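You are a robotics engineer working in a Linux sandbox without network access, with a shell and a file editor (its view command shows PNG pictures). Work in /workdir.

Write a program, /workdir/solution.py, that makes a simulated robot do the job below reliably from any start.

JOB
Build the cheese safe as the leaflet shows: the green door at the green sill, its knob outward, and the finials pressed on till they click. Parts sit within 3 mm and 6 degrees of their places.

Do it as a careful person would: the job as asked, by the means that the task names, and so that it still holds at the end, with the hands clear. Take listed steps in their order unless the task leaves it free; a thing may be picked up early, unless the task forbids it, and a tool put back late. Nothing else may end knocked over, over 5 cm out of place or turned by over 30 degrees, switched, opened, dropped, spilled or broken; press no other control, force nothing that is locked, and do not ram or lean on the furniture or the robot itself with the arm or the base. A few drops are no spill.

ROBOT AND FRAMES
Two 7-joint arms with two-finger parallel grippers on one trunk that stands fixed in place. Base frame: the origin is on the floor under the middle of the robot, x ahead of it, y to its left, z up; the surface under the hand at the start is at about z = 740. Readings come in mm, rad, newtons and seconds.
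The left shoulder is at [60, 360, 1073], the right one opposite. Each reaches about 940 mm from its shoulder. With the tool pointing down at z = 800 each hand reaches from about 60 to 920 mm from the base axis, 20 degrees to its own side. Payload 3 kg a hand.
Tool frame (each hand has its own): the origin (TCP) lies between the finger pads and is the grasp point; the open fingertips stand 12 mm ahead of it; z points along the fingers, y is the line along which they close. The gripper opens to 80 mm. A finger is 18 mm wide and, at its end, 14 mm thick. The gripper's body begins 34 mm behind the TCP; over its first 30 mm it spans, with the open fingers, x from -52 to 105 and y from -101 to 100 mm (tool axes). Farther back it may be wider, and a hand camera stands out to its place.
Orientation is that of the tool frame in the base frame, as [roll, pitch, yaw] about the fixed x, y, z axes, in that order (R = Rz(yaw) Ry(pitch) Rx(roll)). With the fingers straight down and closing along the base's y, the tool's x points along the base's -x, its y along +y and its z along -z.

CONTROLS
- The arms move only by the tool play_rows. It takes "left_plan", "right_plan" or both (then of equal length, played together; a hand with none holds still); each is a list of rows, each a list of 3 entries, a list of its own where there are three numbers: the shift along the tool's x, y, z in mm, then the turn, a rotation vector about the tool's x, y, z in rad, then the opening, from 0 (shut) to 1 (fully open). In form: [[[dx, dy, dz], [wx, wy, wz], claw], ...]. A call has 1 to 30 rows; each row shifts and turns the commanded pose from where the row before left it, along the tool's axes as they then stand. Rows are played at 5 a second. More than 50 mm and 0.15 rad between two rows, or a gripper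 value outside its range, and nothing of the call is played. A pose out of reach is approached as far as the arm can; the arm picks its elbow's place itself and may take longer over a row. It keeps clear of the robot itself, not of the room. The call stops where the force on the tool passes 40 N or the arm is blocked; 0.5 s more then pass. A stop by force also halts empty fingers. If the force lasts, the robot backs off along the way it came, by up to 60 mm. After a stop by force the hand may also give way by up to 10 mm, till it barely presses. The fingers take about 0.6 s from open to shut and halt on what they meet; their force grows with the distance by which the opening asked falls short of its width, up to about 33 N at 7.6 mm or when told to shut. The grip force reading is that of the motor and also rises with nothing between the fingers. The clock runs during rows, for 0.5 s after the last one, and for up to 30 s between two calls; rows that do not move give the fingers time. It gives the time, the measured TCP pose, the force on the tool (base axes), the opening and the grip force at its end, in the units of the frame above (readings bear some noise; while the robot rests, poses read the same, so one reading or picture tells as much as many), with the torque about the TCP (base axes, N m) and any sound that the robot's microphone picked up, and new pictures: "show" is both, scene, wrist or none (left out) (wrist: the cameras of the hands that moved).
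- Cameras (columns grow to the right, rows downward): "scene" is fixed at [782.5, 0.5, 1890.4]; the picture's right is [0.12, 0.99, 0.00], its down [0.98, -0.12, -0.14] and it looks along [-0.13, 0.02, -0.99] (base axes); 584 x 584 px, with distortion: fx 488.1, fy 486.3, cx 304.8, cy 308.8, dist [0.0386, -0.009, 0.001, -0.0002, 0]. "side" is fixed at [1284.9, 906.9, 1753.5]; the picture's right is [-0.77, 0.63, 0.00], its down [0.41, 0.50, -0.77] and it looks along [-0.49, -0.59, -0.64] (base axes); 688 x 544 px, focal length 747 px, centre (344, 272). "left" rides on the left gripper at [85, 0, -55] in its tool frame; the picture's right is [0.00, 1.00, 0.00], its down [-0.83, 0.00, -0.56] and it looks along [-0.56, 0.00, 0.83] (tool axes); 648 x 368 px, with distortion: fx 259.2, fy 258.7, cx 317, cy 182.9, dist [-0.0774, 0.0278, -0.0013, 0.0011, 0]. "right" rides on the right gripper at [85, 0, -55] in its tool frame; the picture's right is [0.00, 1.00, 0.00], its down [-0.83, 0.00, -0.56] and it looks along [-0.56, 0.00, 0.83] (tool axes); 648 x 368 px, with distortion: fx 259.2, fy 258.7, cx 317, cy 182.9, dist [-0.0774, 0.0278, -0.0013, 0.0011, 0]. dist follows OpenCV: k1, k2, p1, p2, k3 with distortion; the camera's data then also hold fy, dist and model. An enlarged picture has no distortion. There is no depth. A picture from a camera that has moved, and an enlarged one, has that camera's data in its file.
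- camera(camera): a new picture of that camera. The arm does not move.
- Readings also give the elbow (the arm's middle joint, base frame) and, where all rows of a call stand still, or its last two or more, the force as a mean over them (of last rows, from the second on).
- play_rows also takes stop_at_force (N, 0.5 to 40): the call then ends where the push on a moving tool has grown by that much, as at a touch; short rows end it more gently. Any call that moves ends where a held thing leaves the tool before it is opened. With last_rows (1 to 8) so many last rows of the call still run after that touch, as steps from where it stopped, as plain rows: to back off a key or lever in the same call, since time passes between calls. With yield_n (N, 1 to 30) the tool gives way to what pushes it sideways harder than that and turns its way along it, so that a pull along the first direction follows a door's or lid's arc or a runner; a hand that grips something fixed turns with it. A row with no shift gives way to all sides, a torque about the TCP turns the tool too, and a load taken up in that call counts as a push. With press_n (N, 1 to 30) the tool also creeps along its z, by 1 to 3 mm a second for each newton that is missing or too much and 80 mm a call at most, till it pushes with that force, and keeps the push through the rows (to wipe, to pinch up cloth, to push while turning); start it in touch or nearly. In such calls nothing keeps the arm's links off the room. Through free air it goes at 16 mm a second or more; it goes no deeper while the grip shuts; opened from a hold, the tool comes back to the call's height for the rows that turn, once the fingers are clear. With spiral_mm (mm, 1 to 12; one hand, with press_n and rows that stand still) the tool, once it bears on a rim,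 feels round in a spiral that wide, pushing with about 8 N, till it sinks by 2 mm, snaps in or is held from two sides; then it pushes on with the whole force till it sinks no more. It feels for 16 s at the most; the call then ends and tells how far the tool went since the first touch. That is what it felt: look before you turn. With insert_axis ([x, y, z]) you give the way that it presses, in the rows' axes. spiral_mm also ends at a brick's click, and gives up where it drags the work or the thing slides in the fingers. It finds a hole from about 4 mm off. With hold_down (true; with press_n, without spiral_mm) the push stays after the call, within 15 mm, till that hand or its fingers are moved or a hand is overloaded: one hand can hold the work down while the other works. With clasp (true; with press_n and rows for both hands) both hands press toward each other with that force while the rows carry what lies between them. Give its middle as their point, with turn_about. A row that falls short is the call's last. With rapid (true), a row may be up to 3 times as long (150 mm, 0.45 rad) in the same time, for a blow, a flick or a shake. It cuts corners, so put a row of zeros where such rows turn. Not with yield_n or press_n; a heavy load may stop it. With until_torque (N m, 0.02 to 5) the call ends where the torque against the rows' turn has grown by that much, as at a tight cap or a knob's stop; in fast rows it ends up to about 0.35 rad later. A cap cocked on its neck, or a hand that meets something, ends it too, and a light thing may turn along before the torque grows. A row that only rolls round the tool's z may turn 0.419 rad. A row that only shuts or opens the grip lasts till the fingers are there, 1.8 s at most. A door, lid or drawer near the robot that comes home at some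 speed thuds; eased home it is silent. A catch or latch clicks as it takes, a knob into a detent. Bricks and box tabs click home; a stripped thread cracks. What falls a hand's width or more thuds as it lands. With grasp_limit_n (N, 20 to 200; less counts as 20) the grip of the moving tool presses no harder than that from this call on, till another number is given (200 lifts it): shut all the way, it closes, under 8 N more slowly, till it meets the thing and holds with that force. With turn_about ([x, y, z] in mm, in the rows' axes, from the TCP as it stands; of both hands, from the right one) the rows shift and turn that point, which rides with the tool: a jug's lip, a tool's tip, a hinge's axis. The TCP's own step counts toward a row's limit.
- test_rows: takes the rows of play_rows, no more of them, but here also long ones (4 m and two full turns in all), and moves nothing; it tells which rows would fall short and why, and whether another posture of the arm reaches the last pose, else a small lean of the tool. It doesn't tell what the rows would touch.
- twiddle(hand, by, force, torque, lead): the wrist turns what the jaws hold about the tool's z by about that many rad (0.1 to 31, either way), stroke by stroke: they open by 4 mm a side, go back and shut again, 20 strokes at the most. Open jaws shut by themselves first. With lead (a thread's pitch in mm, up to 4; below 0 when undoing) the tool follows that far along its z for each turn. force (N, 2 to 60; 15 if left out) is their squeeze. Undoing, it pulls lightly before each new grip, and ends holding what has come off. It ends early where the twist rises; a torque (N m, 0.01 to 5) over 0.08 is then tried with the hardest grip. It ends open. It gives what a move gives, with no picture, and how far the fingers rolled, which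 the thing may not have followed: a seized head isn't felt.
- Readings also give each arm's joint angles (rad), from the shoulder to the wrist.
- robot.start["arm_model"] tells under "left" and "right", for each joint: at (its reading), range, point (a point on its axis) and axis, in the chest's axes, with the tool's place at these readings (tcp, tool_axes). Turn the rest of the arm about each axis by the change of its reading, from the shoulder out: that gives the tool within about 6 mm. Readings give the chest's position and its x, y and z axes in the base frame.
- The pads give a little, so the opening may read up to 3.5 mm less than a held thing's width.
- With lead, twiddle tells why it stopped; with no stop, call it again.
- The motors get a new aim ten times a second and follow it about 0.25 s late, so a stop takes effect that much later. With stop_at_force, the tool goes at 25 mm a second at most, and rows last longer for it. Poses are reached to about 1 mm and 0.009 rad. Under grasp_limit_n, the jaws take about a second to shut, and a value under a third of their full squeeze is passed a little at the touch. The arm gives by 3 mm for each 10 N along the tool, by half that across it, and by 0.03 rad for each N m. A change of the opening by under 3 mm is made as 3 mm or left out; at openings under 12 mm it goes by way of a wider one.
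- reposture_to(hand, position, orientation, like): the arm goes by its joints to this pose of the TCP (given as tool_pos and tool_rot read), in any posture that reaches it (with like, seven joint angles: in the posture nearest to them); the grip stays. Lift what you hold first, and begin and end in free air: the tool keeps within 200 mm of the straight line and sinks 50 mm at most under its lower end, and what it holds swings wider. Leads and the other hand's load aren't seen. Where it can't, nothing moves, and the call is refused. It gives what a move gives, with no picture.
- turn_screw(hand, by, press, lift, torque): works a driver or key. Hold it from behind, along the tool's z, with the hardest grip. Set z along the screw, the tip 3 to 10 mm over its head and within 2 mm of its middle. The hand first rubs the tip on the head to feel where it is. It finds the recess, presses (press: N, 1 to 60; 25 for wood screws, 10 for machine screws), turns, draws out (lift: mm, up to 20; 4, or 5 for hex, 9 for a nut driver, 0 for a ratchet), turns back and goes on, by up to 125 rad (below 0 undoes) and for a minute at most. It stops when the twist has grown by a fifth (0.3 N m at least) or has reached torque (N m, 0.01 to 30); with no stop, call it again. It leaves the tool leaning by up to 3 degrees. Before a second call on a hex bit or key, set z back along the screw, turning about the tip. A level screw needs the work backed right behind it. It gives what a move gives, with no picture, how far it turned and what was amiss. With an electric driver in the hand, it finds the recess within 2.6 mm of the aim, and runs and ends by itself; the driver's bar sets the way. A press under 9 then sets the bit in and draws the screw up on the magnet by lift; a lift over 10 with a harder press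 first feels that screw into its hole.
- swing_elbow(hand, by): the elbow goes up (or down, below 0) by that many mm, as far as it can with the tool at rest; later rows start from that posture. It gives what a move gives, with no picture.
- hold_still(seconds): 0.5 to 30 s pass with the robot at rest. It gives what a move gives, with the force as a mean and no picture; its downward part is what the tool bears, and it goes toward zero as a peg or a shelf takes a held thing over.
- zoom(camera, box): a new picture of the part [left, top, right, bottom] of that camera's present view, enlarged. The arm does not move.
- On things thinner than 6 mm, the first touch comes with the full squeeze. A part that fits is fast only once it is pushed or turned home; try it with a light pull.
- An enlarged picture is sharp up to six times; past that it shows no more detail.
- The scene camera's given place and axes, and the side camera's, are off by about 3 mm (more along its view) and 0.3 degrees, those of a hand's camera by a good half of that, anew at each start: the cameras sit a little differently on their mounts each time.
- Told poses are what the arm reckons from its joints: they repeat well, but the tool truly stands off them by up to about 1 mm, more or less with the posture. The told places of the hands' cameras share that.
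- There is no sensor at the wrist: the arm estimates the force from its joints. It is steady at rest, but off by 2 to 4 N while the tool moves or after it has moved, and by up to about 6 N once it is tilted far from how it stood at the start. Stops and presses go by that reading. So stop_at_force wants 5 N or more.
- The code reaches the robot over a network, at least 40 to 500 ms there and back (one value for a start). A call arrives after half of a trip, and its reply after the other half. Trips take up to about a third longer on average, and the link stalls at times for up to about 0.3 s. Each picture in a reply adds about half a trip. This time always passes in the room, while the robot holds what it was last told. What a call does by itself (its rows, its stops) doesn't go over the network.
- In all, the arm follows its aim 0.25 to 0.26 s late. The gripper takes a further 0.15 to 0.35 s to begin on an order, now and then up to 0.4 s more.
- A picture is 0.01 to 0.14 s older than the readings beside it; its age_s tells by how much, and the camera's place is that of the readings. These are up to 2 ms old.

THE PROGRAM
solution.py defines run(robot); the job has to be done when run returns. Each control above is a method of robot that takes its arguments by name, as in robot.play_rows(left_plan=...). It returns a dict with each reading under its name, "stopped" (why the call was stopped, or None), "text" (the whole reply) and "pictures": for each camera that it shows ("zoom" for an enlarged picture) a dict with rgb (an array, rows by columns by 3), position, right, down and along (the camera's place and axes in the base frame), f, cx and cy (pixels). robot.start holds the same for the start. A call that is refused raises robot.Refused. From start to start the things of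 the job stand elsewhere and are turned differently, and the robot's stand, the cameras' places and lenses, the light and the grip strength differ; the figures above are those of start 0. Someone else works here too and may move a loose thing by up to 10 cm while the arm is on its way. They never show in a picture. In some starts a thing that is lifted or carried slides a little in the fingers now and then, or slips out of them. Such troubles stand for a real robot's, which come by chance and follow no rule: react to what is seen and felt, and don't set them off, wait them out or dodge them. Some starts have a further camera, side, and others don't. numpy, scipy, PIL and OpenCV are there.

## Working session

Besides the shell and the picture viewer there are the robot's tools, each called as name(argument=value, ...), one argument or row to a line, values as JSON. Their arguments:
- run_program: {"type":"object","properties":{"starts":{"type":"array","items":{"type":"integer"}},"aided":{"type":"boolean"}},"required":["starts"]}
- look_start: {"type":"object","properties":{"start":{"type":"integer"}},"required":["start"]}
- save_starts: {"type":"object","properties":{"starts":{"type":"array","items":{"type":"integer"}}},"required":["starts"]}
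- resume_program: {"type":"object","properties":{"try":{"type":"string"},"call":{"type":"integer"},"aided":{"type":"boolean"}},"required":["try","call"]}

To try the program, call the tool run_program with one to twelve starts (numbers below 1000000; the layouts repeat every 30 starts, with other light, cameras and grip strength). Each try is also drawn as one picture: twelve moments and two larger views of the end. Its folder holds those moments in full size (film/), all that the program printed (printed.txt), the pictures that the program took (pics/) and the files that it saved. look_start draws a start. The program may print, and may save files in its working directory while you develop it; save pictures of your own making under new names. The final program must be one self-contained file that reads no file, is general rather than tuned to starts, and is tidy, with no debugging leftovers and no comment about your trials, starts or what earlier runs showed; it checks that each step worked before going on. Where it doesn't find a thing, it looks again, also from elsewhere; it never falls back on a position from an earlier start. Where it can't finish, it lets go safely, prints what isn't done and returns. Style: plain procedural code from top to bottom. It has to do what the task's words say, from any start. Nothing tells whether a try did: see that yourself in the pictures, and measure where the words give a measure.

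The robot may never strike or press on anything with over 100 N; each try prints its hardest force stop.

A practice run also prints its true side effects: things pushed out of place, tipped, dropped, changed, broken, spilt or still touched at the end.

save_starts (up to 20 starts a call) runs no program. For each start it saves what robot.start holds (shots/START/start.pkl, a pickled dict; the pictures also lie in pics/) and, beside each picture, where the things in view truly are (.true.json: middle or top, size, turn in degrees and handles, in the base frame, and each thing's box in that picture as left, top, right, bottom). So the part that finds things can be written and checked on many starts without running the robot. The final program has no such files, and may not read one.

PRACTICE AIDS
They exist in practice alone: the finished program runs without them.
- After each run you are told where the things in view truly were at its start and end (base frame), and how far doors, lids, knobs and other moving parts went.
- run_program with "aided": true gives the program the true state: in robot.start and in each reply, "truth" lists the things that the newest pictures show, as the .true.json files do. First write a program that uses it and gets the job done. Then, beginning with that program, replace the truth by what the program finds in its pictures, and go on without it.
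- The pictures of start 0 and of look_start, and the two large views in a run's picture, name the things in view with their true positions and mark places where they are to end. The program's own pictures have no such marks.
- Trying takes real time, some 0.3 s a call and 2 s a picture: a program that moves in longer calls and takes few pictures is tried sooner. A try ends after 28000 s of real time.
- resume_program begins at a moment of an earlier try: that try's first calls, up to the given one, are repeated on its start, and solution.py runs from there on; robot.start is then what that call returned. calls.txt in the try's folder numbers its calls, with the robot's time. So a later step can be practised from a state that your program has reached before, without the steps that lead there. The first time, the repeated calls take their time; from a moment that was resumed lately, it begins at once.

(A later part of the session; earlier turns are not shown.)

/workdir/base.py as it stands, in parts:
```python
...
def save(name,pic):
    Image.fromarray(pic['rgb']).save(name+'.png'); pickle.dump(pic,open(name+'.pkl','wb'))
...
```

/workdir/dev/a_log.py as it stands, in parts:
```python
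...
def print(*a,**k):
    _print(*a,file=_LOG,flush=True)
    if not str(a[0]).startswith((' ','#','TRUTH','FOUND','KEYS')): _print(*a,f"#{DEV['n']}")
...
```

run_program(
  starts=[66,67,68,69,70,71,72,73,74,75,76,77],
)

```text
start 66: the program ran to its end; ended at 1576 s after 850 calls; force stops 1, the hardest at 40 N; side effects: none; picture: runs/052_start66/film.png
truly, at the start (base frame, mm): cheese safe floor middle [698.0, 83.0, 752.0], turned -3.0 degrees; grooved post middle [725.0, -95.0, 844.0], turned 90.0 degrees; grooved post middle [655.0, -95.0, 844.0], turned 180.0 degrees; grooved post middle [585.0, -95.0, 844.0], turned 90.0 degrees; grooved post middle [515.0, -95.0, 844.0], turned 0.0 degrees; gauze door middle [731.0, -235.0, 821.0], turned 90.0 degrees; gauze panel middle [655.0, -235.0, 821.0], turned 90.0 degrees; gauze panel middle [585.0, -235.0, 821.0], turned 90.0 degrees; gauze panel middle [515.0, -235.0, 821.0], turned 90.0 degrees; cheese safe roof middle [589.0, 347.0, 789.0], turned 93.0 degrees; wooden finial middle [743.0, 219.0, 756.0], turned -84.0 degrees; wooden finial middle [752.0, 286.0, 764.0], turned -48.0 degrees; wooden finial middle [735.0, 386.0, 768.0], turned 93.0 degrees; wooden finial middle [731.0, 446.0, 768.0], turned 93.0 degrees; leaflet middle [343.0, 420.0, 873.0], turned 90.0 degrees; roof board middle [619.0, 349.0, 751.0], turned 93.0 degrees
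truly, at the end (base frame, mm): cheese safe floor middle [601.0, 75.0, 752.0], turned 0.0 degrees; grooved post middle [521.0, 155.0, 842.0], turned -91.0 degrees; grooved post middle [681.0, -6.0, 842.0], turned 90.0 degrees; grooved post middle [682.0, 154.0, 842.0], turned 179.0 degrees; grooved post middle [521.0, -5.0, 842.0], turned 0.0 degrees; gauze door middle [601.0, -11.0, 833.0], turned 0.0 degrees; gauze panel middle [602.0, 155.0, 833.0], turned 0.0 degrees; gauze panel middle [521.0, 75.0, 833.0], turned 90.0 degrees; gauze panel middle [681.0, 74.0, 833.0], turned 90.0 degrees; cheese safe roof middle [601.0, 75.0, 931.0], turned 89.0 degrees; wooden finial middle [521.0, 155.0, 933.0], turned 74.0 degrees; wooden finial middle [521.0, -5.0, 933.0], turned 104.0 degrees; wooden finial middle [682.0, 154.0, 933.0], turned 93.0 degrees; wooden finial middle [681.0, -6.0, 933.0], turned 94.0 degrees; copper jam pan middle [420.0, -810.0, 905.0], turned 90.0 degrees; leaflet middle [343.0, 420.0, 873.0], turned 90.0 degrees
Taking stock again: the post 3 would not go in
Taking stock again: the post 3 would not go in
The cheese safe is built.

start 67: the program ran to its end; ended at 929 s after 448 calls; force stops 0; side effects: none; picture: runs/052_start67/film.png
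truly, at the start (base frame, mm): cheese safe floor middle [580.0, -104.0, 752.0], turned -4.0 degrees; grooved post middle [675.0, -295.0, 844.0], turned 90.0 degrees; grooved post middle [605.0, -295.0, 844.0], turned 180.0 degrees; grooved post middle [535.0, -295.0, 844.0], turned 90.0 degrees; grooved post middle [465.0, -295.0, 844.0], turned 0.0 degrees; gauze door middle [681.0, -435.0, 821.0], turned 90.0 degrees; gauze panel middle [605.0, -435.0, 821.0], turned 90.0 degrees; gauze panel middle [535.0, -435.0, 821.0], turned 90.0 degrees; gauze panel middle [465.0, -435.0, 821.0], turned 90.0 degrees; cheese safe roof middle [540.0, 155.0, 789.0], turned 90.0 degrees; wooden finial middle [688.0, 65.0, 768.0], turned 90.0 degrees; wooden finial middle [670.0, 115.0, 764.0], turned -28.0 degrees; wooden finial middle [688.0, 185.0, 768.0], turned 90.0 degrees; wooden finial middle [688.0, 245.0, 768.0], turned 90.0 degrees; roof board middle [570.0, 155.0, 751.0], turned 90.0 degrees; panel board middle [570.0, -395.0, 754.0], turned 90.0 degrees
truly, at the end (base frame, mm): cheese safe floor middle [580.0, -104.0, 752.0], turned -4.0 degrees; grooved post middle [655.0, -189.0, 842.0], turned 86.0 degrees; grooved post middle [506.0, -19.0, 842.0], turned -95.0 degrees; grooved post middle [665.0, -29.0, 842.0], turned 176.0 degrees; grooved post middle [496.0, -179.0, 842.0], turned -4.0 degrees; gauze door middle [575.0, -190.0, 833.0], turned -3.0 degrees; gauze panel middle [585.0, -25.0, 833.0], turned 177.0 degrees; gauze panel middle [660.0, -108.0, 833.0], turned 86.0 degrees; gauze panel middle [500.0, -100.0, 833.0], turned 87.0 degrees; cheese safe roof middle [581.0, -104.0, 931.0], turned 87.0 degrees; wooden finial middle [665.0, -29.0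, 933.0], turned 86.0 degrees; wooden finial middle [655.0, -189.0, 933.0], turned 97.0 degrees; wooden finial middle [496.0, -179.0, 933.0], turned 87.0 degrees; wooden finial middle [506.0, -19.0, 933.0], turned 87.0 degrees; checked napkin middle [352.0, -534.0, 765.0], its own corners [[330.0, -532.0, 752.0], [331.0, -419.0, 744.0], [350.0, -647.0, 772.0], [317.0, -595.0, 740.0]], 19% lying open
The cheese safe is built.

start 68: the program ran to its end; ended at 968 s after 471 calls; force stops 0; side effects: none; picture: runs/052_start68/film.png
truly, at the start (base frame, mm): cheese safe floor middle [701.0, 41.0, 752.0], turned -180.0 degrees; grooved post middle [725.0, -145.0, 844.0], turned 90.0 degrees; grooved post middle [655.0, -145.0, 844.0], turned 180.0 degrees; grooved post middle [585.0, -145.0, 844.0], turned 90.0 degrees; grooved post middle [515.0, -145.0, 844.0], turned 0.0 degrees; gauze door middle [731.0, -285.0, 821.0], turned 90.0 degrees; gauze panel middle [655.0, -285.0, 821.0], turned 90.0 degrees; gauze panel middle [585.0, -285.0, 821.0], turned 90.0 degrees; gauze panel middle [515.0, -285.0, 821.0], turned 90.0 degrees; cheese safe roof middle [590.0, 305.0, 789.0], turned 90.0 degrees; wooden finial middle [738.0, 215.0, 768.0], turned 90.0 degrees; wooden finial middle [738.0, 275.0, 768.0], turned 90.0 degrees; wooden finial middle [738.0, 335.0, 768.0], turned 90.0 degrees; wooden finial middle [738.0, 395.0, 768.0], turned 90.0 degrees; leaflet middle [352.0, 343.0, 873.0], turned 91.0 degrees; copper jam pan middle [420.0, -860.0, 905.0], turned 90.0 degrees
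truly, at the end (base frame, mm): cheese safe floor middle [603.0, 30.0, 752.0], turned 180.0 degrees; grooved post middle [523.0, 111.0, 842.0], turned -90.0 degrees; grooved post middle [682.0, -50.0, 842.0], turned 90.0 degrees; grooved post middle [684.0, 110.0, 842.0], turned 180.0 degrees; grooved post middle [522.0, -50.0, 842.0], turned 0.0 degrees; gauze door middle [603.0, 116.0, 833.0], turned 180.0 degrees; gauze panel middle [602.0, -50.0, 833.0], turned 180.0 degrees; gauze panel middle [684.0, 31.0, 833.0], turned 89.0 degrees; gauze panel middle [523.0, 31.0, 833.0], turned 90.0 degrees; cheese safe roof middle [603.0, 30.0, 931.0], turned 90.0 degrees; wooden finial middle [684.0, 110.0, 933.0], turned 90.0 degrees; wooden finial middle [682.0, -50.0, 933.0], turned 90.0 degrees; wooden finial middle [523.0, 111.0, 933.0], turned 89.0 degrees; wooden finial middle [522.0, -50.0, 933.0], turned 89.0 degrees; copper jam pan middle [420.0, -860.0, 905.0], turned 90.0 degrees; leaflet middle [352.0, 343.0, 873.0], turned 91.0 degrees
Taking stock again: the post 2 slipped out of the fingers
The cheese safe is built.

start 69: the program ran to its end; ended at 822 s after 432 calls; force stops 0; side effects: none; picture: runs/052_start69/film.png
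truly, at the start (base frame, mm): cheese safe floor middle [629.0, -66.0, 752.0], turned -179.0 degrees; grooved post middle [775.0, -245.0, 844.0], turned 90.0 degrees; grooved post middle [705.0, -245.0, 844.0], turned 180.0 degrees; grooved post middle [635.0, -245.0, 844.0], turned 90.0 degrees; grooved post middle [565.0, -245.0, 844.0], turned 0.0 degrees; gauze door middle [781.0, -385.0, 821.0], turned 90.0 degrees; gauze panel middle [705.0, -385.0, 821.0], turned 90.0 degrees; gauze panel middle [635.0, -385.0, 821.0], turned 90.0 degrees; gauze panel middle [565.0, -385.0, 821.0], turned 90.0 degrees; cheese safe roof middle [640.0, 205.0, 789.0], turned 90.0 degrees; wooden finial middle [788.0, 115.0, 768.0], turned 90.0 degrees; wooden finial middle [788.0, 175.0, 768.0], turned 90.0 degrees; wooden finial middle [800.0, 218.0, 764.0], turned -99.0 degrees; wooden finial middle [788.0, 295.0, 768.0], turned 90.0 degrees; panel board middle [670.0, -345.0, 754.0], turned 90.0 degrees; leaflet middle [402.0, 265.0, 873.0], turned 90.0 degrees
truly, at the end (base frame, mm): cheese safe floor middle [629.0, -66.0, 752.0], turned -179.0 degrees; grooved post middle [547.0, 12.0, 842.0], turned -88.0 degrees; grooved post middle [711.0, -144.0, 842.0], turned 91.0 degrees; grooved post middle [707.0, 16.0, 842.0], turned -177.0 degrees; grooved post middle [551.0, -147.0, 842.0], turned 0.0 degrees; gauze door middle [627.0, 20.0, 833.0], turned -179.0 degrees; gauze panel middle [550.0, -68.0, 833.0], turned 91.0 degrees; gauze panel middle [631.0, -146.0, 833.0], turned 1.0 degrees; gauze panel middle [710.0, -63.0, 833.0], turned 91.0 degrees; cheese safe roof middle [630.0, -66.0, 931.0], turned 91.0 degrees; wooden finial middle [551.0, -147.0, 933.0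], turned 123.0 degrees; wooden finial middle [707.0, 16.0, 933.0], turned 91.0 degrees; wooden finial middle [711.0, -144.0, 933.0], turned 108.0 degrees; wooden finial middle [547.0, 12.0, 933.0], turned 91.0 degrees; checked napkin middle [452.0, -484.0, 765.0], its own corners [[430.0, -482.0, 752.0], [431.0, -369.0, 744.0], [450.0, -597.0, 772.0], [417.0, -545.0, 740.0]], 19% lying open; copper jam pan middle [470.0, -960.0, 905.0], turned 90.0 degrees
The cheese safe is built.

start 70: the program ran to its end; ended at 1110 s after 540 calls; force stops 0; side effects: none; picture: runs/052_start70/film.png
truly, at the start (base frame, mm): cheese safe floor middle [602.0, 22.0, 752.0], turned -92.0 degrees; grooved post middle [725.0, -145.0, 844.0], turned 90.0 degrees; grooved post middle [655.0, -145.0, 844.0], turned 180.0 degrees; grooved post middle [585.0, -145.0, 844.0], turned 90.0 degrees; grooved post middle [515.0, -145.0, 844.0], turned 0.0 degrees; gauze door middle [731.0, -285.0, 821.0], turned 90.0 degrees; gauze panel middle [655.0, -285.0, 821.0], turned 90.0 degrees; gauze panel middle [585.0, -285.0, 821.0], turned 90.0 degrees; gauze panel middle [515.0, -285.0, 821.0], turned 90.0 degrees; cheese safe roof middle [598.0, 314.0, 789.0], turned 90.0 degrees; wooden finial middle [746.0, 224.0, 768.0], turned 90.0 degrees; wooden finial middle [746.0, 284.0, 768.0], turned 90.0 degrees; wooden finial middle [746.0, 344.0, 768.0], turned 90.0 degrees; wooden finial middle [746.0, 404.0, 768.0], turned 90.0 degrees; leaflet middle [354.0, 363.0, 873.0], turned 88.0 degrees; roof board middle [628.0, 314.0, 751.0], turned 90.0 degrees
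truly, at the end (base frame, mm): cheese safe floor middle [602.0, 22.0, 752.0], turned -92.0 degrees; grooved post middle [525.0, 105.0, 842.0], turned -92.0 degrees; grooved post middle [680.0, -61.0, 842.0], turned 88.0 degrees; grooved post middle [685.0, 100.0, 842.0], turned 178.0 degrees; grooved post middle [519.0, -55.0, 842.0], turned -2.0 degrees; gauze door middle [517.0, 26.0, 833.0], turned -92.0 degrees; gauze panel middle [599.0, -57.0, 833.0], turned 178.0 degrees; gauze panel middle [683.0, 19.0, 833.0], turned 88.0 degrees; gauze panel middle [605.0, 102.0, 833.0], turned 178.0 degrees; cheese safe roof middle [603.0, 22.0, 931.0], turned 88.0 degrees; wooden finial middle [685.0, 100.0, 933.0], turned 88.0 degrees; wooden finial middle [525.0, 105.0, 933.0], turned 88.0 degrees; wooden finial middle [680.0, -61.0, 933.0], turned 88.0 degrees; wooden finial middle [519.0, -55.0, 933.0], turned 77.0 degrees; copper jam pan middle [420.0, -860.0, 905.0], turned 90.0 degrees; leaflet middle [354.0, 363.0, 873.0], turned 88.0 degrees
Taking stock again: the post 3 slipped out of the fingers
Taking stock again: the panel 2 has swung in the fingers
The cheese safe is built.

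start 71: the program ran to its end; ended at 840 s after 430 calls; force stops 0; side effects: none; picture: runs/052_start71/film.png
truly, at the start (base frame, mm): cheese safe floor middle [622.0, 29.0, 752.0], turned 176.0 degrees; grooved post middle [675.0, -145.0, 844.0], turned 90.0 degrees; grooved post middle [605.0, -145.0, 844.0], turned 180.0 degrees; grooved post middle [535.0, -145.0, 844.0], turned 90.0 degrees; grooved post middle [465.0, -145.0, 844.0], turned 0.0 degrees; gauze door middle [681.0, -285.0, 821.0], turned 90.0 degrees; gauze panel middle [605.0, -285.0, 821.0], turned 90.0 degrees; gauze panel middle [535.0, -285.0, 821.0], turned 90.0 degrees; gauze panel middle [465.0, -285.0, 821.0], turned 90.0 degrees; cheese safe roof middle [541.0, 319.0, 789.0], turned 88.0 degrees; wooden finial middle [685.0, 223.0, 768.0], turned 88.0 degrees; wooden finial middle [687.0, 283.0, 768.0], turned 88.0 degrees; wooden finial middle [687.0, 360.0, 764.0], turned -144.0 degrees; wooden finial middle [692.0, 403.0, 768.0], turned 88.0 degrees; panel board middle [570.0, -245.0, 754.0], turned 90.0 degrees; roof board middle [571.0, 318.0, 751.0], turned 88.0 degrees
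truly, at the end (base frame, mm): cheese safe floor middle [622.0, 29.0, 752.0], turned 176.0 degrees; grooved post middle [696.0, -57.0, 842.0], turned 86.0 degrees; grooved post middle [548.0, 115.0, 842.0], turned -94.0 degrees; grooved post middle [537.0, -45.0, 842.0], turned -4.0 degrees; grooved post middle [707.0, 103.0, 842.0], turned 175.0 degrees; gauze door middle [628.0, 114.0, 833.0], turned 176.0 degrees; gauze panel middle [617.0, -51.0, 833.0], turned 175.0 degrees; gauze panel middle [542.0, 35.0, 833.0], turned 86.0 degrees; gauze panel middle [702.0, 23.0, 833.0], turned 86.0 degrees; cheese safe roof middle [623.0, 28.0, 931.0], turned 86.0 degrees; wooden finial middle [707.0, 103.0, 933.0], turned 82.0 degrees; wooden finial middle [548.0, 115.0, 933.0], turned 84.0 degrees; wooden finial middle [696.0, -57.0, 933.0], turned 96.0 degrees; wooden finial middle [537.0, -45.0, 933.0], turned 75.0 degrees; leaflet middle [300.0, 365.0, 873.0], turned 90.0 degrees
The cheese safe is built.

start 72: the program ran to its end; ended at 815 s after 440 calls; force stops 0; side effects: none; picture: runs/052_start72/film.png
truly, at the start (base frame, mm): cheese safe floor middle [557.0, -118.0, 752.0], turned 82.0 degrees; grooved post middle [675.0, -295.0, 844.0], turned 90.0 degrees; grooved post middle [605.0, -295.0, 844.0], turned 180.0 degrees; grooved post middle [535.0, -295.0, 844.0], turned 90.0 degrees; grooved post middle [465.0, -295.0, 844.0], turned 0.0 degrees; gauze door middle [681.0, -435.0, 821.0], turned 90.0 degrees; gauze panel middle [605.0, -435.0, 821.0], turned 90.0 degrees; gauze panel middle [535.0, -435.0, 821.0], turned 90.0 degrees; gauze panel middle [465.0, -435.0, 821.0], turned 90.0 degrees; cheese safe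 roof middle [536.0, 145.0, 789.0], turned 92.0 degrees; wooden finial middle [687.0, 60.0, 768.0], turned 92.0 degrees; wooden finial middle [685.0, 120.0, 768.0], turned 92.0 degrees; wooden finial middle [683.0, 180.0, 768.0], turned 92.0 degrees; wooden finial middle [672.0, 252.0, 764.0], turned -162.0 degrees; panel board middle [570.0, -395.0, 754.0], turned 90.0 degrees; roof board middle [566.0, 146.0, 751.0], turned 92.0 degrees
truly, at the end (base frame, mm): cheese safe floor middle [557.0, -118.0, 752.0], turned 82.0 degrees; grooved post middle [488.0, -29.0, 842.0], turned -98.0 degrees; grooved post middle [625.0, -208.0, 842.0], turned 82.0 degrees; grooved post middle [647.0, -50.0, 842.0], turned 173.0 degrees; grooved post middle [467.0, -187.0, 842.0], turned -7.0 degrees; gauze door middle [642.0, -129.0, 833.0], turned 83.0 degrees; gauze panel middle [567.0, -39.0, 833.0], turned 172.0 degrees; gauze panel middle [546.0, -198.0, 833.0], turned 173.0 degrees; gauze panel middle [477.0, -108.0, 833.0], turned 82.0 degrees; cheese safe roof middle [557.0, -119.0, 932.0], turned 82.0 degrees; wooden finial middle [488.0, -29.0, 933.0], turned 85.0 degrees; wooden finial middle [647.0, -50.0, 933.0], turned 82.0 degrees; wooden finial middle [467.0, -187.0, 933.0], turned 85.0 degrees; wooden finial middle [625.0, -208.0, 933.0], turned 91.0 degrees; checked napkin middle [352.0, -534.0, 765.0], its own corners [[330.0, -532.0, 752.0], [331.0, -419.0, 744.0], [350.0, -647.0, 772.0], [317.0, -595.0, 740.0]], 19% lying open
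The cheese safe is built.

start 73: the program ran to its end; ended at 935 s after 506 calls; force stops 0; side effects: none; picture: runs/052_start73/film.png
truly, at the start (base frame, mm): cheese safe floor middle [675.0, -110.0, 752.0], turned 102.0 degrees; grooved post middle [675.0, -295.0, 844.0], turned 90.0 degrees; grooved post middle [605.0, -295.0, 844.0], turned 180.0 degrees; grooved post middle [535.0, -295.0, 844.0], turned 90.0 degrees; grooved post middle [465.0, -295.0, 844.0], turned 0.0 degrees; gauze door middle [681.0, -435.0, 821.0], turned 90.0 degrees; gauze panel middle [605.0, -435.0, 821.0], turned 90.0 degrees; gauze panel middle [535.0, -435.0, 821.0], turned 90.0 degrees; gauze panel middle [465.0, -435.0, 821.0], turned 90.0 degrees; cheese safe roof middle [540.0, 155.0, 789.0], turned 90.0 degrees; wooden finial middle [688.0, 65.0, 768.0], turned 90.0 degrees; wooden finial middle [688.0, 125.0, 768.0], turned 90.0 degrees; wooden finial middle [689.0, 217.0, 764.0], turned -145.0 degrees; wooden finial middle [686.0, 262.0, 764.0], turned -105.0 degrees; panel board middle [570.0, -395.0, 754.0], turned 90.0 degrees; roof board middle [570.0, 155.0, 751.0], turned 90.0 degrees
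truly, at the end (base frame, mm): cheese safe floor middle [607.0, -119.0, 752.0], turned 95.0 degrees; grooved post middle [694.0, -192.0, 842.0], turned 95.0 degrees; grooved post middle [680.0, -32.0, 842.0], turned -175.0 degrees; grooved post middle [535.0, -206.0, 842.0], turned 5.0 degrees; grooved post middle [520.0, -47.0, 842.0], turned -84.0 degrees; gauze door middle [693.0, -111.0, 833.0], turned 95.0 degrees; gauze panel middle [601.0, -40.0, 833.0], turned 5.0 degrees; gauze panel middle [528.0, -127.0, 833.0], turned 95.0 degrees; gauze panel middle [614.0, -198.0, 833.0], turned 5.0 degrees; cheese safe roof middle [607.0, -120.0, 932.0], turned 95.0 degrees; wooden finial middle [680.0, -32.0, 933.0], turned 95.0 degrees; wooden finial middle [535.0, -206.0, 933.0], turned 108.0 degrees; wooden finial middle [520.0, -47.0, 933.0], turned 123.0 degrees; wooden finial middle [694.0, -192.0, 933.0], turned 119.0 degrees; checked napkin middle [352.0, -534.0, 765.0], its own corners [[330.0, -532.0, 752.0], [331.0, -419.0, 744.0], [350.0, -647.0, 772.0], [317.0, -595.0, 740.0]], 19% lying open
Taking stock again: the panel 2 does not sit in its place
The cheese safe is built.

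start 74: the program ran to its end; ended at 862 s after 440 calls; force stops 0; side effects: none; picture: runs/052_start74/film.png
truly, at the start (base frame, mm): cheese safe floor middle [581.0, 33.0, 752.0], turned 101.0 degrees; grooved post middle [675.0, -145.0, 844.0], turned 90.0 degrees; grooved post middle [605.0, -145.0, 844.0], turned 180.0 degrees; grooved post middle [535.0, -145.0, 844.0], turned 90.0 degrees; grooved post middle [465.0, -145.0, 844.0], turned 0.0 degrees; gauze door middle [681.0, -285.0, 821.0], turned 90.0 degrees; gauze panel middle [605.0, -285.0, 821.0], turned 90.0 degrees; gauze panel middle [535.0, -285.0, 821.0], turned 90.0 degrees; gauze panel middle [465.0, -285.0, 821.0], turned 90.0 degrees; cheese safe roof middle [540.0, 305.0, 789.0], turned 90.0 degrees; wooden finial middle [699.0, 192.0, 764.0], turned 23.0 degrees; wooden finial middle [688.0, 275.0, 768.0], turned 90.0 degrees; wooden finial middle [688.0, 335.0, 768.0], turned 90.0 degrees; wooden finial middle [688.0, 395.0, 768.0], turned 90.0 degrees; roof board middle [570.0, 305.0, 751.0], turned 90.0 degrees; leaflet middle [302.0, 372.0, 873.0], turned 91.0 degrees
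truly, at the end (base frame, mm): cheese safe floor middle [581.0, 33.0, 752.0], turned 101.0 degrees; grooved post middle [675.0, -30.0, 842.0], turned 101.0 degrees; grooved post middle [487.0, 96.0, 842.0], turned -79.0 degrees; grooved post middle [518.0, -61.0, 842.0], turned 12.0 degrees; grooved post middle [645.0, 127.0, 842.0], turned -169.0 degrees; gauze door middle [666.0, 50.0, 833.0], turned 101.0 degrees; gauze panel middle [598.0, -46.0, 833.0], turned 11.0 degrees; gauze panel middle [503.0, 17.0, 833.0], turned 101.0 degrees; gauze panel middle [566.0, 111.0, 833.0], turned 11.0 degrees; cheese safe roof middle [581.0, 33.0, 931.0], turned 101.0 degrees; wooden finial middle [518.0, -61.0, 933.0], turned -143.0 degrees; wooden finial middle [675.0, -30.0, 933.0], turned 101.0 degrees; wooden finial middle [487.0, 96.0, 933.0], turned 101.0 degrees; wooden finial middle [645.0, 127.0, 933.0], turned 101.0 degrees; leaflet middle [302.0, 372.0, 873.0], turned 91.0 degrees
The cheese safe is built.

start 75: the program ran to its end; ended at 1164 s after 533 calls; force stops 0; side effects: none; picture: runs/052_start75/film.png
truly, at the start (base frame, mm): cheese safe floor middle [545.0, -34.0, 752.0], turned 89.0 degrees; grooved post middle [675.0, -195.0, 844.0], turned 90.0 degrees; grooved post middle [605.0, -195.0, 844.0], turned 180.0 degrees; grooved post middle [535.0, -195.0, 844.0], turned 90.0 degrees; grooved post middle [465.0, -195.0, 844.0], turned 0.0 degrees; gauze door middle [681.0, -335.0, 821.0], turned 90.0 degrees; gauze panel middle [605.0, -335.0, 821.0], turned 90.0 degrees; gauze panel middle [535.0, -335.0, 821.0], turned 90.0 degrees; gauze panel middle [465.0, -335.0, 821.0], turned 90.0 degrees; cheese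 safe roof middle [540.0, 255.0, 789.0], turned 90.0 degrees; wooden finial middle [679.0, 130.0, 764.0], turned -146.0 degrees; wooden finial middle [688.0, 225.0, 768.0], turned 90.0 degrees; wooden finial middle [689.0, 279.0, 764.0], turned 16.0 degrees; wooden finial middle [688.0, 345.0, 768.0], turned 90.0 degrees; roof board middle [570.0, 255.0, 751.0], turned 90.0 degrees; panel board middle [570.0, -295.0, 754.0], turned 90.0 degrees
truly, at the end (base frame, mm): cheese safe floor middle [545.0, -34.0, 752.0], turned 89.0 degrees; grooved post middle [626.0, 45.0, 842.0], turned 179.0 degrees; grooved post middle [623.0, -115.0, 842.0], turned 89.0 degrees; grooved post middle [466.0, 48.0, 842.0], turned -92.0 degrees; grooved post middle [463.0, -112.0, 842.0], turned -2.0 degrees; gauze door middle [631.0, -35.0, 833.0], turned 89.0 degrees; gauze panel middle [546.0, 46.0, 833.0], turned 179.0 degrees; gauze panel middle [543.0, -113.0, 833.0], turned 179.0 degrees; gauze panel middle [464.0, -33.0, 833.0], turned 89.0 degrees; cheese safe roof middle [545.0, -33.0, 931.0], turned 89.0 degrees; wooden finial middle [623.0, -115.0, 933.0], turned 105.0 degrees; wooden finial middle [626.0, 45.0, 933.0], turned 90.0 degrees; wooden finial middle [466.0, 48.0, 933.0], turned 106.0 degrees; wooden finial middle [463.0, -112.0, 933.0], turned 89.0 degrees; copper jam pan middle [370.0, -910.0, 905.0], turned 90.0 degrees; checked napkin middle [352.0, -434.0, 765.0], its own corners [[330.0, -432.0, 752.0], [331.0, -319.0, 744.0], [350.0, -547.0, 772.0], [317.0, -495.0, 740.0]], 19% lying open
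Taking stock again: the post 2 slipped out of the fingers
The cheese safe is built.

start 76: the program ran to its end; ended at 853 s after 481 calls; force stops 3, the hardest at 40 N; side effects: none; picture: runs/052_start76/film.png
truly, at the start (base frame, mm): cheese safe floor middle [705.0, -62.0, 752.0], turned 98.0 degrees; grooved post middle [775.0, -245.0, 844.0], turned 90.0 degrees; grooved post middle [705.0, -245.0, 844.0], turned 180.0 degrees; grooved post middle [635.0, -245.0, 844.0], turned 90.0 degrees; grooved post middle [565.0, -245.0, 844.0], turned 0.0 degrees; gauze door middle [781.0, -385.0, 821.0], turned 90.0 degrees; gauze panel middle [705.0, -385.0, 821.0], turned 90.0 degrees; gauze panel middle [635.0, -385.0, 821.0], turned 90.0 degrees; gauze panel middle [565.0, -385.0, 821.0], turned 90.0 degrees; cheese safe roof middle [640.0, 205.0, 789.0], turned 90.0 degrees; wooden finial middle [788.0, 115.0, 768.0], turned 90.0 degrees; wooden finial middle [788.0, 175.0, 768.0], turned 90.0 degrees; wooden finial middle [788.0, 235.0, 768.0], turned 90.0 degrees; wooden finial middle [789.0, 311.0, 764.0], turned -11.0 degrees; leaflet middle [405.0, 226.0, 873.0], turned 89.0 degrees; roof board middle [670.0, 205.0, 751.0], turned 90.0 degrees
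truly, at the end (base frame, mm): cheese safe floor middle [659.0, -67.0, 752.0], turned 94.0 degrees; grooved post middle [744.0, -142.0, 842.0], turned 94.0 degrees; grooved post middle [734.0, 18.0, 842.0], turned -175.0 degrees; grooved post middle [574.0, 8.0, 842.0], turned -86.0 degrees; grooved post middle [584.0, -152.0, 842.0], turned 4.0 degrees; gauze door middle [745.0, -61.0, 833.0], turned 94.0 degrees; gauze panel middle [655.0, 13.0, 833.0], turned 3.0 degrees; gauze panel middle [664.0, -147.0, 833.0], turned 4.0 degrees; gauze panel middle [580.0, -72.0, 833.0], turned 94.0 degrees; cheese safe roof middle [659.0, -67.0, 931.0], turned 93.0 degrees; wooden finial middle [734.0, 18.0, 933.0], turned 95.0 degrees; wooden finial middle [584.0, -152.0, 933.0], turned 96.0 degrees; wooden finial middle [574.0, 8.0, 933.0], turned 95.0 degrees; wooden finial middle [744.0, -142.0, 933.0], turned 113.0 degrees; checked napkin middle [452.0, -484.0, 765.0], its own corners [[430.0, -482.0, 752.0], [431.0, -369.0, 744.0], [450.0, -597.0, 772.0], [417.0, -545.0, 740.0]], 19% lying open; copper jam pan middle [470.0, -960.0, 905.0], turned 90.0 degrees
The cheese safe is built.

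start 77: the program ran to its end; ended at 1060 s after 521 calls; force stops 0; side effects: none; picture: runs/052_start77/film.png
truly, at the start (base frame, mm): cheese safe floor middle [638.0, -10.0, 752.0], turned 0.0 degrees; grooved post middle [725.0, -195.0, 844.0], turned 90.0 degrees; grooved post middle [655.0, -195.0, 844.0], turned 180.0 degrees; grooved post middle [585.0, -195.0, 844.0], turned 90.0 degrees; grooved post middle [515.0, -195.0, 844.0], turned 0.0 degrees; gauze door middle [731.0, -335.0, 821.0], turned 90.0 degrees; gauze panel middle [655.0, -335.0, 821.0], turned 90.0 degrees; gauze panel middle [585.0, -335.0, 821.0], turned 90.0 degrees; gauze panel middle [515.0, -335.0, 821.0], turned 90.0 degrees; cheese safe roof middle [590.0, 255.0, 789.0], turned 90.0 degrees; wooden finial middle [731.0, 159.0, 764.0], turned 49.0 degrees; wooden finial middle [738.0, 225.0, 768.0], turned 90.0 degrees; wooden finial middle [726.0, 293.0, 764.0], turned -151.0 degrees; wooden finial middle [738.0, 345.0, 768.0], turned 90.0 degrees; leaflet middle [346.0, 322.0, 873.0], turned 89.0 degrees; roof board middle [620.0, 255.0, 751.0], turned 90.0 degrees
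truly, at the end (base frame, mm): cheese safe floor middle [603.0, -20.0, 752.0], turned 0.0 degrees; grooved post middle [523.0, 59.0, 842.0], turned -90.0 degrees; grooved post middle [683.0, -101.0, 842.0], turned 90.0 degrees; grooved post middle [684.0, 59.0, 842.0], turned 180.0 degrees; grooved post middle [523.0, -100.0, 842.0], turned 0.0 degrees; gauze door middle [603.0, -106.0, 833.0], turned 0.0 degrees; gauze panel middle [603.0, 60.0, 833.0], turned 180.0 degrees; gauze panel middle [683.0, -21.0, 833.0], turned 90.0 degrees; gauze panel middle [523.0, -20.0, 833.0], turned 90.0 degrees; cheese safe roof middle [604.0, -21.0, 931.0], turned 90.0 degrees; wooden finial middle [683.0, -101.0, 933.0], turned 117.0 degrees; wooden finial middle [523.0, -100.0, 933.0], turned 88.0 degrees; wooden finial middle [523.0, 59.0, 933.0], turned 105.0 degrees; wooden finial middle [684.0, 59.0, 933.0], turned 90.0 degrees; copper jam pan middle [420.0, -910.0, 905.0], turned 90.0 degrees; checked napkin middle [402.0, -434.0, 765.0], its own corners [[380.0, -432.0, 752.0], [381.0, -319.0, 744.0], [400.0, -547.0, 772.0], [367.0, -495.0, 740.0]], 19% lying open
Taking stock again: the finial 1 slipped out of the fingers
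The cheese safe is built.
```

```bash
cd /workdir && cat > check52.py <<'EOF'
import numpy as np
# floor; posts; door; panels; roof; finials  (x, y, yaw)
R={
66:((601,75,0),[(521,155,-91),(681,-6,90),(682,154,179),(521,-5,0)],(601,-11,0),[(602,155,0),(521,75,90),(681,74,90)],(601,75,89),[(521,155),(521,-5),(682,154),(681,-6)]),
67:((580,-104,-4),[(655,-189,86),(506,-19,-95),(665,-29,176),(496,-179,-4)],(575,-190,-3),[(585,-25,177),(660,-108,86),(500,-100,87)],(581,-104,87),[(665,-29),(655,-189),(496,-179),(506,-19)]),
68:((603,30,180),[(523,111,-90),(682,-50,90),(684,110,180),(522,-50,0)],(603,116,180),[(602,-50,180),(684,31,89),(523,31,90)],(603,30,90),[(684,110),(682,-50),(523,111),(522,-50)]),
69:((629,-66,-179),[(547,12,-88),(711,-144,91),(707,16,-177),(551,-147,0)],(627,20,-179),[(550,-68,91),(631,-146,1),(710,-63,91)],(630,-66,91),[(551,-147),(707,16),(711,-144),(547,12)]),
70:((602,22,-92),[(525,105,-92),(680,-61,88),(685,100,178),(519,-55,-2)],(517,26,-92),[(599,-57,178),(683,19,88),(605,102,178)],(603,22,88),[(685,100),(525,105),(680,-61),(519,-55)]),
71:((622,29,176),[(696,-57,86),(548,115,-94),(537,-45,-4),(707,103,175)],(628,114,176),[(617,-51,175),(542,35,86),(702,23,86)],(623,28,86),[(707,103),(548,115),(696,-57),(537,-45)]),
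72:((557,-118,82),[(488,-29,-98),(625,-208,82),(647,-50,173),(467,-187,-7)],(642,-129,83),[(567,-39,172),(546,-198,173),(477,-108,82)],(557,-119,82),[(488,-29),(647,-50),(467,-187),(625,-208)]),
73:((607,-119,95),[(694,-192,95),(680,-32,-175),(535,-206,5),(520,-47,-84)],(693,-111,95),[(601,-40,5),(528,-127,95),(614,-198,5)],(607,-120,95),[(680,-32),(535,-206),(520,-47),(694,-192)]),
74:((581,33,101),[(675,-30,101),(487,96,-79),(518,-61,12),(645,127,-169)],(666,50,101),[(598,-46,11),(503,17,101),(566,111,11)],(581,33,101),[(518,-61),(675,-30),(487,96),(645,127)]),
75:((545,-34,89),[(626,45,179),(623,-115,89),(466,48,-92),(463,-112,-2)],(631,-35,89),[(546,46,179),(543,-113,179),(464,-33,89)],(545,-33,89),[(623,-115),(626,45),(466,48),(463,-112)]),
76:((659,-67,94),[(744,-142,94),(734,18,-175),(574,8,-86),(584,-152,4)],(745,-61,94),[(655,13,3),(664,-147,4),(580,-72,94)],(659,-67,93),[(734,18),(584,-152),(574,8),(744,-142)]),
77:((603,-20,0),[(523,59,-90),(683,-101,90),(684,59,180),(523,-100,0)],(603,-106,0),[(603,60,180),(683,-21,90),(523,-20,90)],(604,-21,90),[(683,-101),(523,-100),(523,59),(684,59)])}
w=lambda a,m:abs((a+m/2)%m-m/2)
for s,(f,posts,door,panels,roof,fin) in R.items():
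    a=np.radians(f[2]); M=np.array([[np.cos(a),np.sin(a)],[-np.sin(a),np.cos(a)]]); loc=lambda p:M@(np.array(p[:2])-f[:2])
    mm=[np.linalg.norm(np.abs(loc(p))-80) for p in posts+fin]+[np.linalg.norm(loc(door)-(0,-85.5)),np.linalg.norm(loc(roof))]
    mm+=[min(np.linalg.norm(loc(p)-q) for q in ((80,0),(-80,0),(0,80))) for p in panels]
    want={(-1,-1):0,(1,-1):90,(1,1):180,(-1,1):270}
    dg=[w(p[2]-f[2]-want[tuple(np.sign(loc(p)).astype(int))],360) for p in posts]+[w(door[2]-f[2],360),w(roof[2]-f[2],90)]+[w(p[2]-f[2],90) for p in panels]
    print(s,'worst %.1f mm, %.0f deg'%(max(mm),max(dg)))
EOF
python check52.py; cmp solution.py runs/052_start77/solution.py && echo "solution.py is the file that ran"; cp solution.py solution_run052.py; grep -nE "#" solution.py | grep -iE "start [0-9]|run [0-9]|trial|tried|practice|debug" ; grep -n "^import\|^from\|print(" solution.py; python - <<'EOF'
from PIL import Image
ims=[Image.open(f'/workdir/runs/052_start{s}/film.png').convert('RGB').crop((120,600,520,1000)) for s in (66,68,70,73,76,77)]
W=Image.new('RGB',(1200,800))
for k,i in enumerate(ims): W.paste(i,(k%3*400,k//3*400))
W.save('/workdir/pics/end52.png')
EOF
```

```text
66 worst 1.4 mm, 1 deg
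67 worst 1.6 mm, 1 deg
68 worst 1.4 mm, 1 deg
69 worst 1.9 mm, 2 deg
70 worst 1.1 mm, 0 deg
71 worst 1.4 mm, 1 deg
72 worst 1.6 mm, 1 deg
73 worst 1.2 mm, 1 deg
74 worst 1.8 mm, 1 deg
75 worst 1.2 mm, 1 deg
76 worst 1.6 mm, 1 deg
77 worst 1.4 mm, 0 deg
solution.py is the file that ran
1:from contextlib import suppress
2:from functools import partial, reduce
3:from itertools import chain, combinations, islice
5:import cv2
6:import numpy as np
7:from scipy.ndimage import binary_fill_holes, distance_transform_edt, gaussian_filter, map_coordinates
8:from scipy.optimize import linear_sum_assignment
9:from scipy.spatial.transform import Rotation
10:from scipy.stats import qmc
2313:            print("Taking stock again:", trouble)
2321:            print("While drawing back:", trouble)
2324:    print("Not done: " + "; ".join(undone) if undone else "The cheese safe is built.")
```

View /workdir/pics/end52.png

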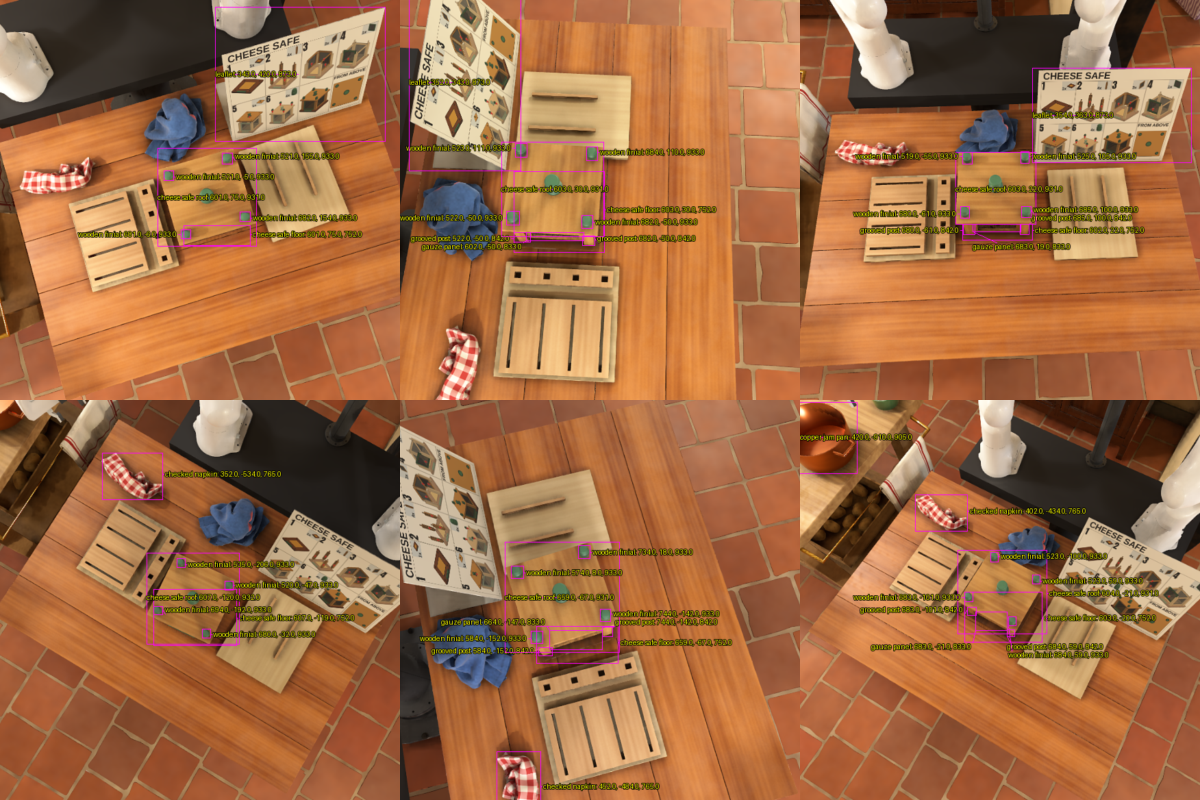

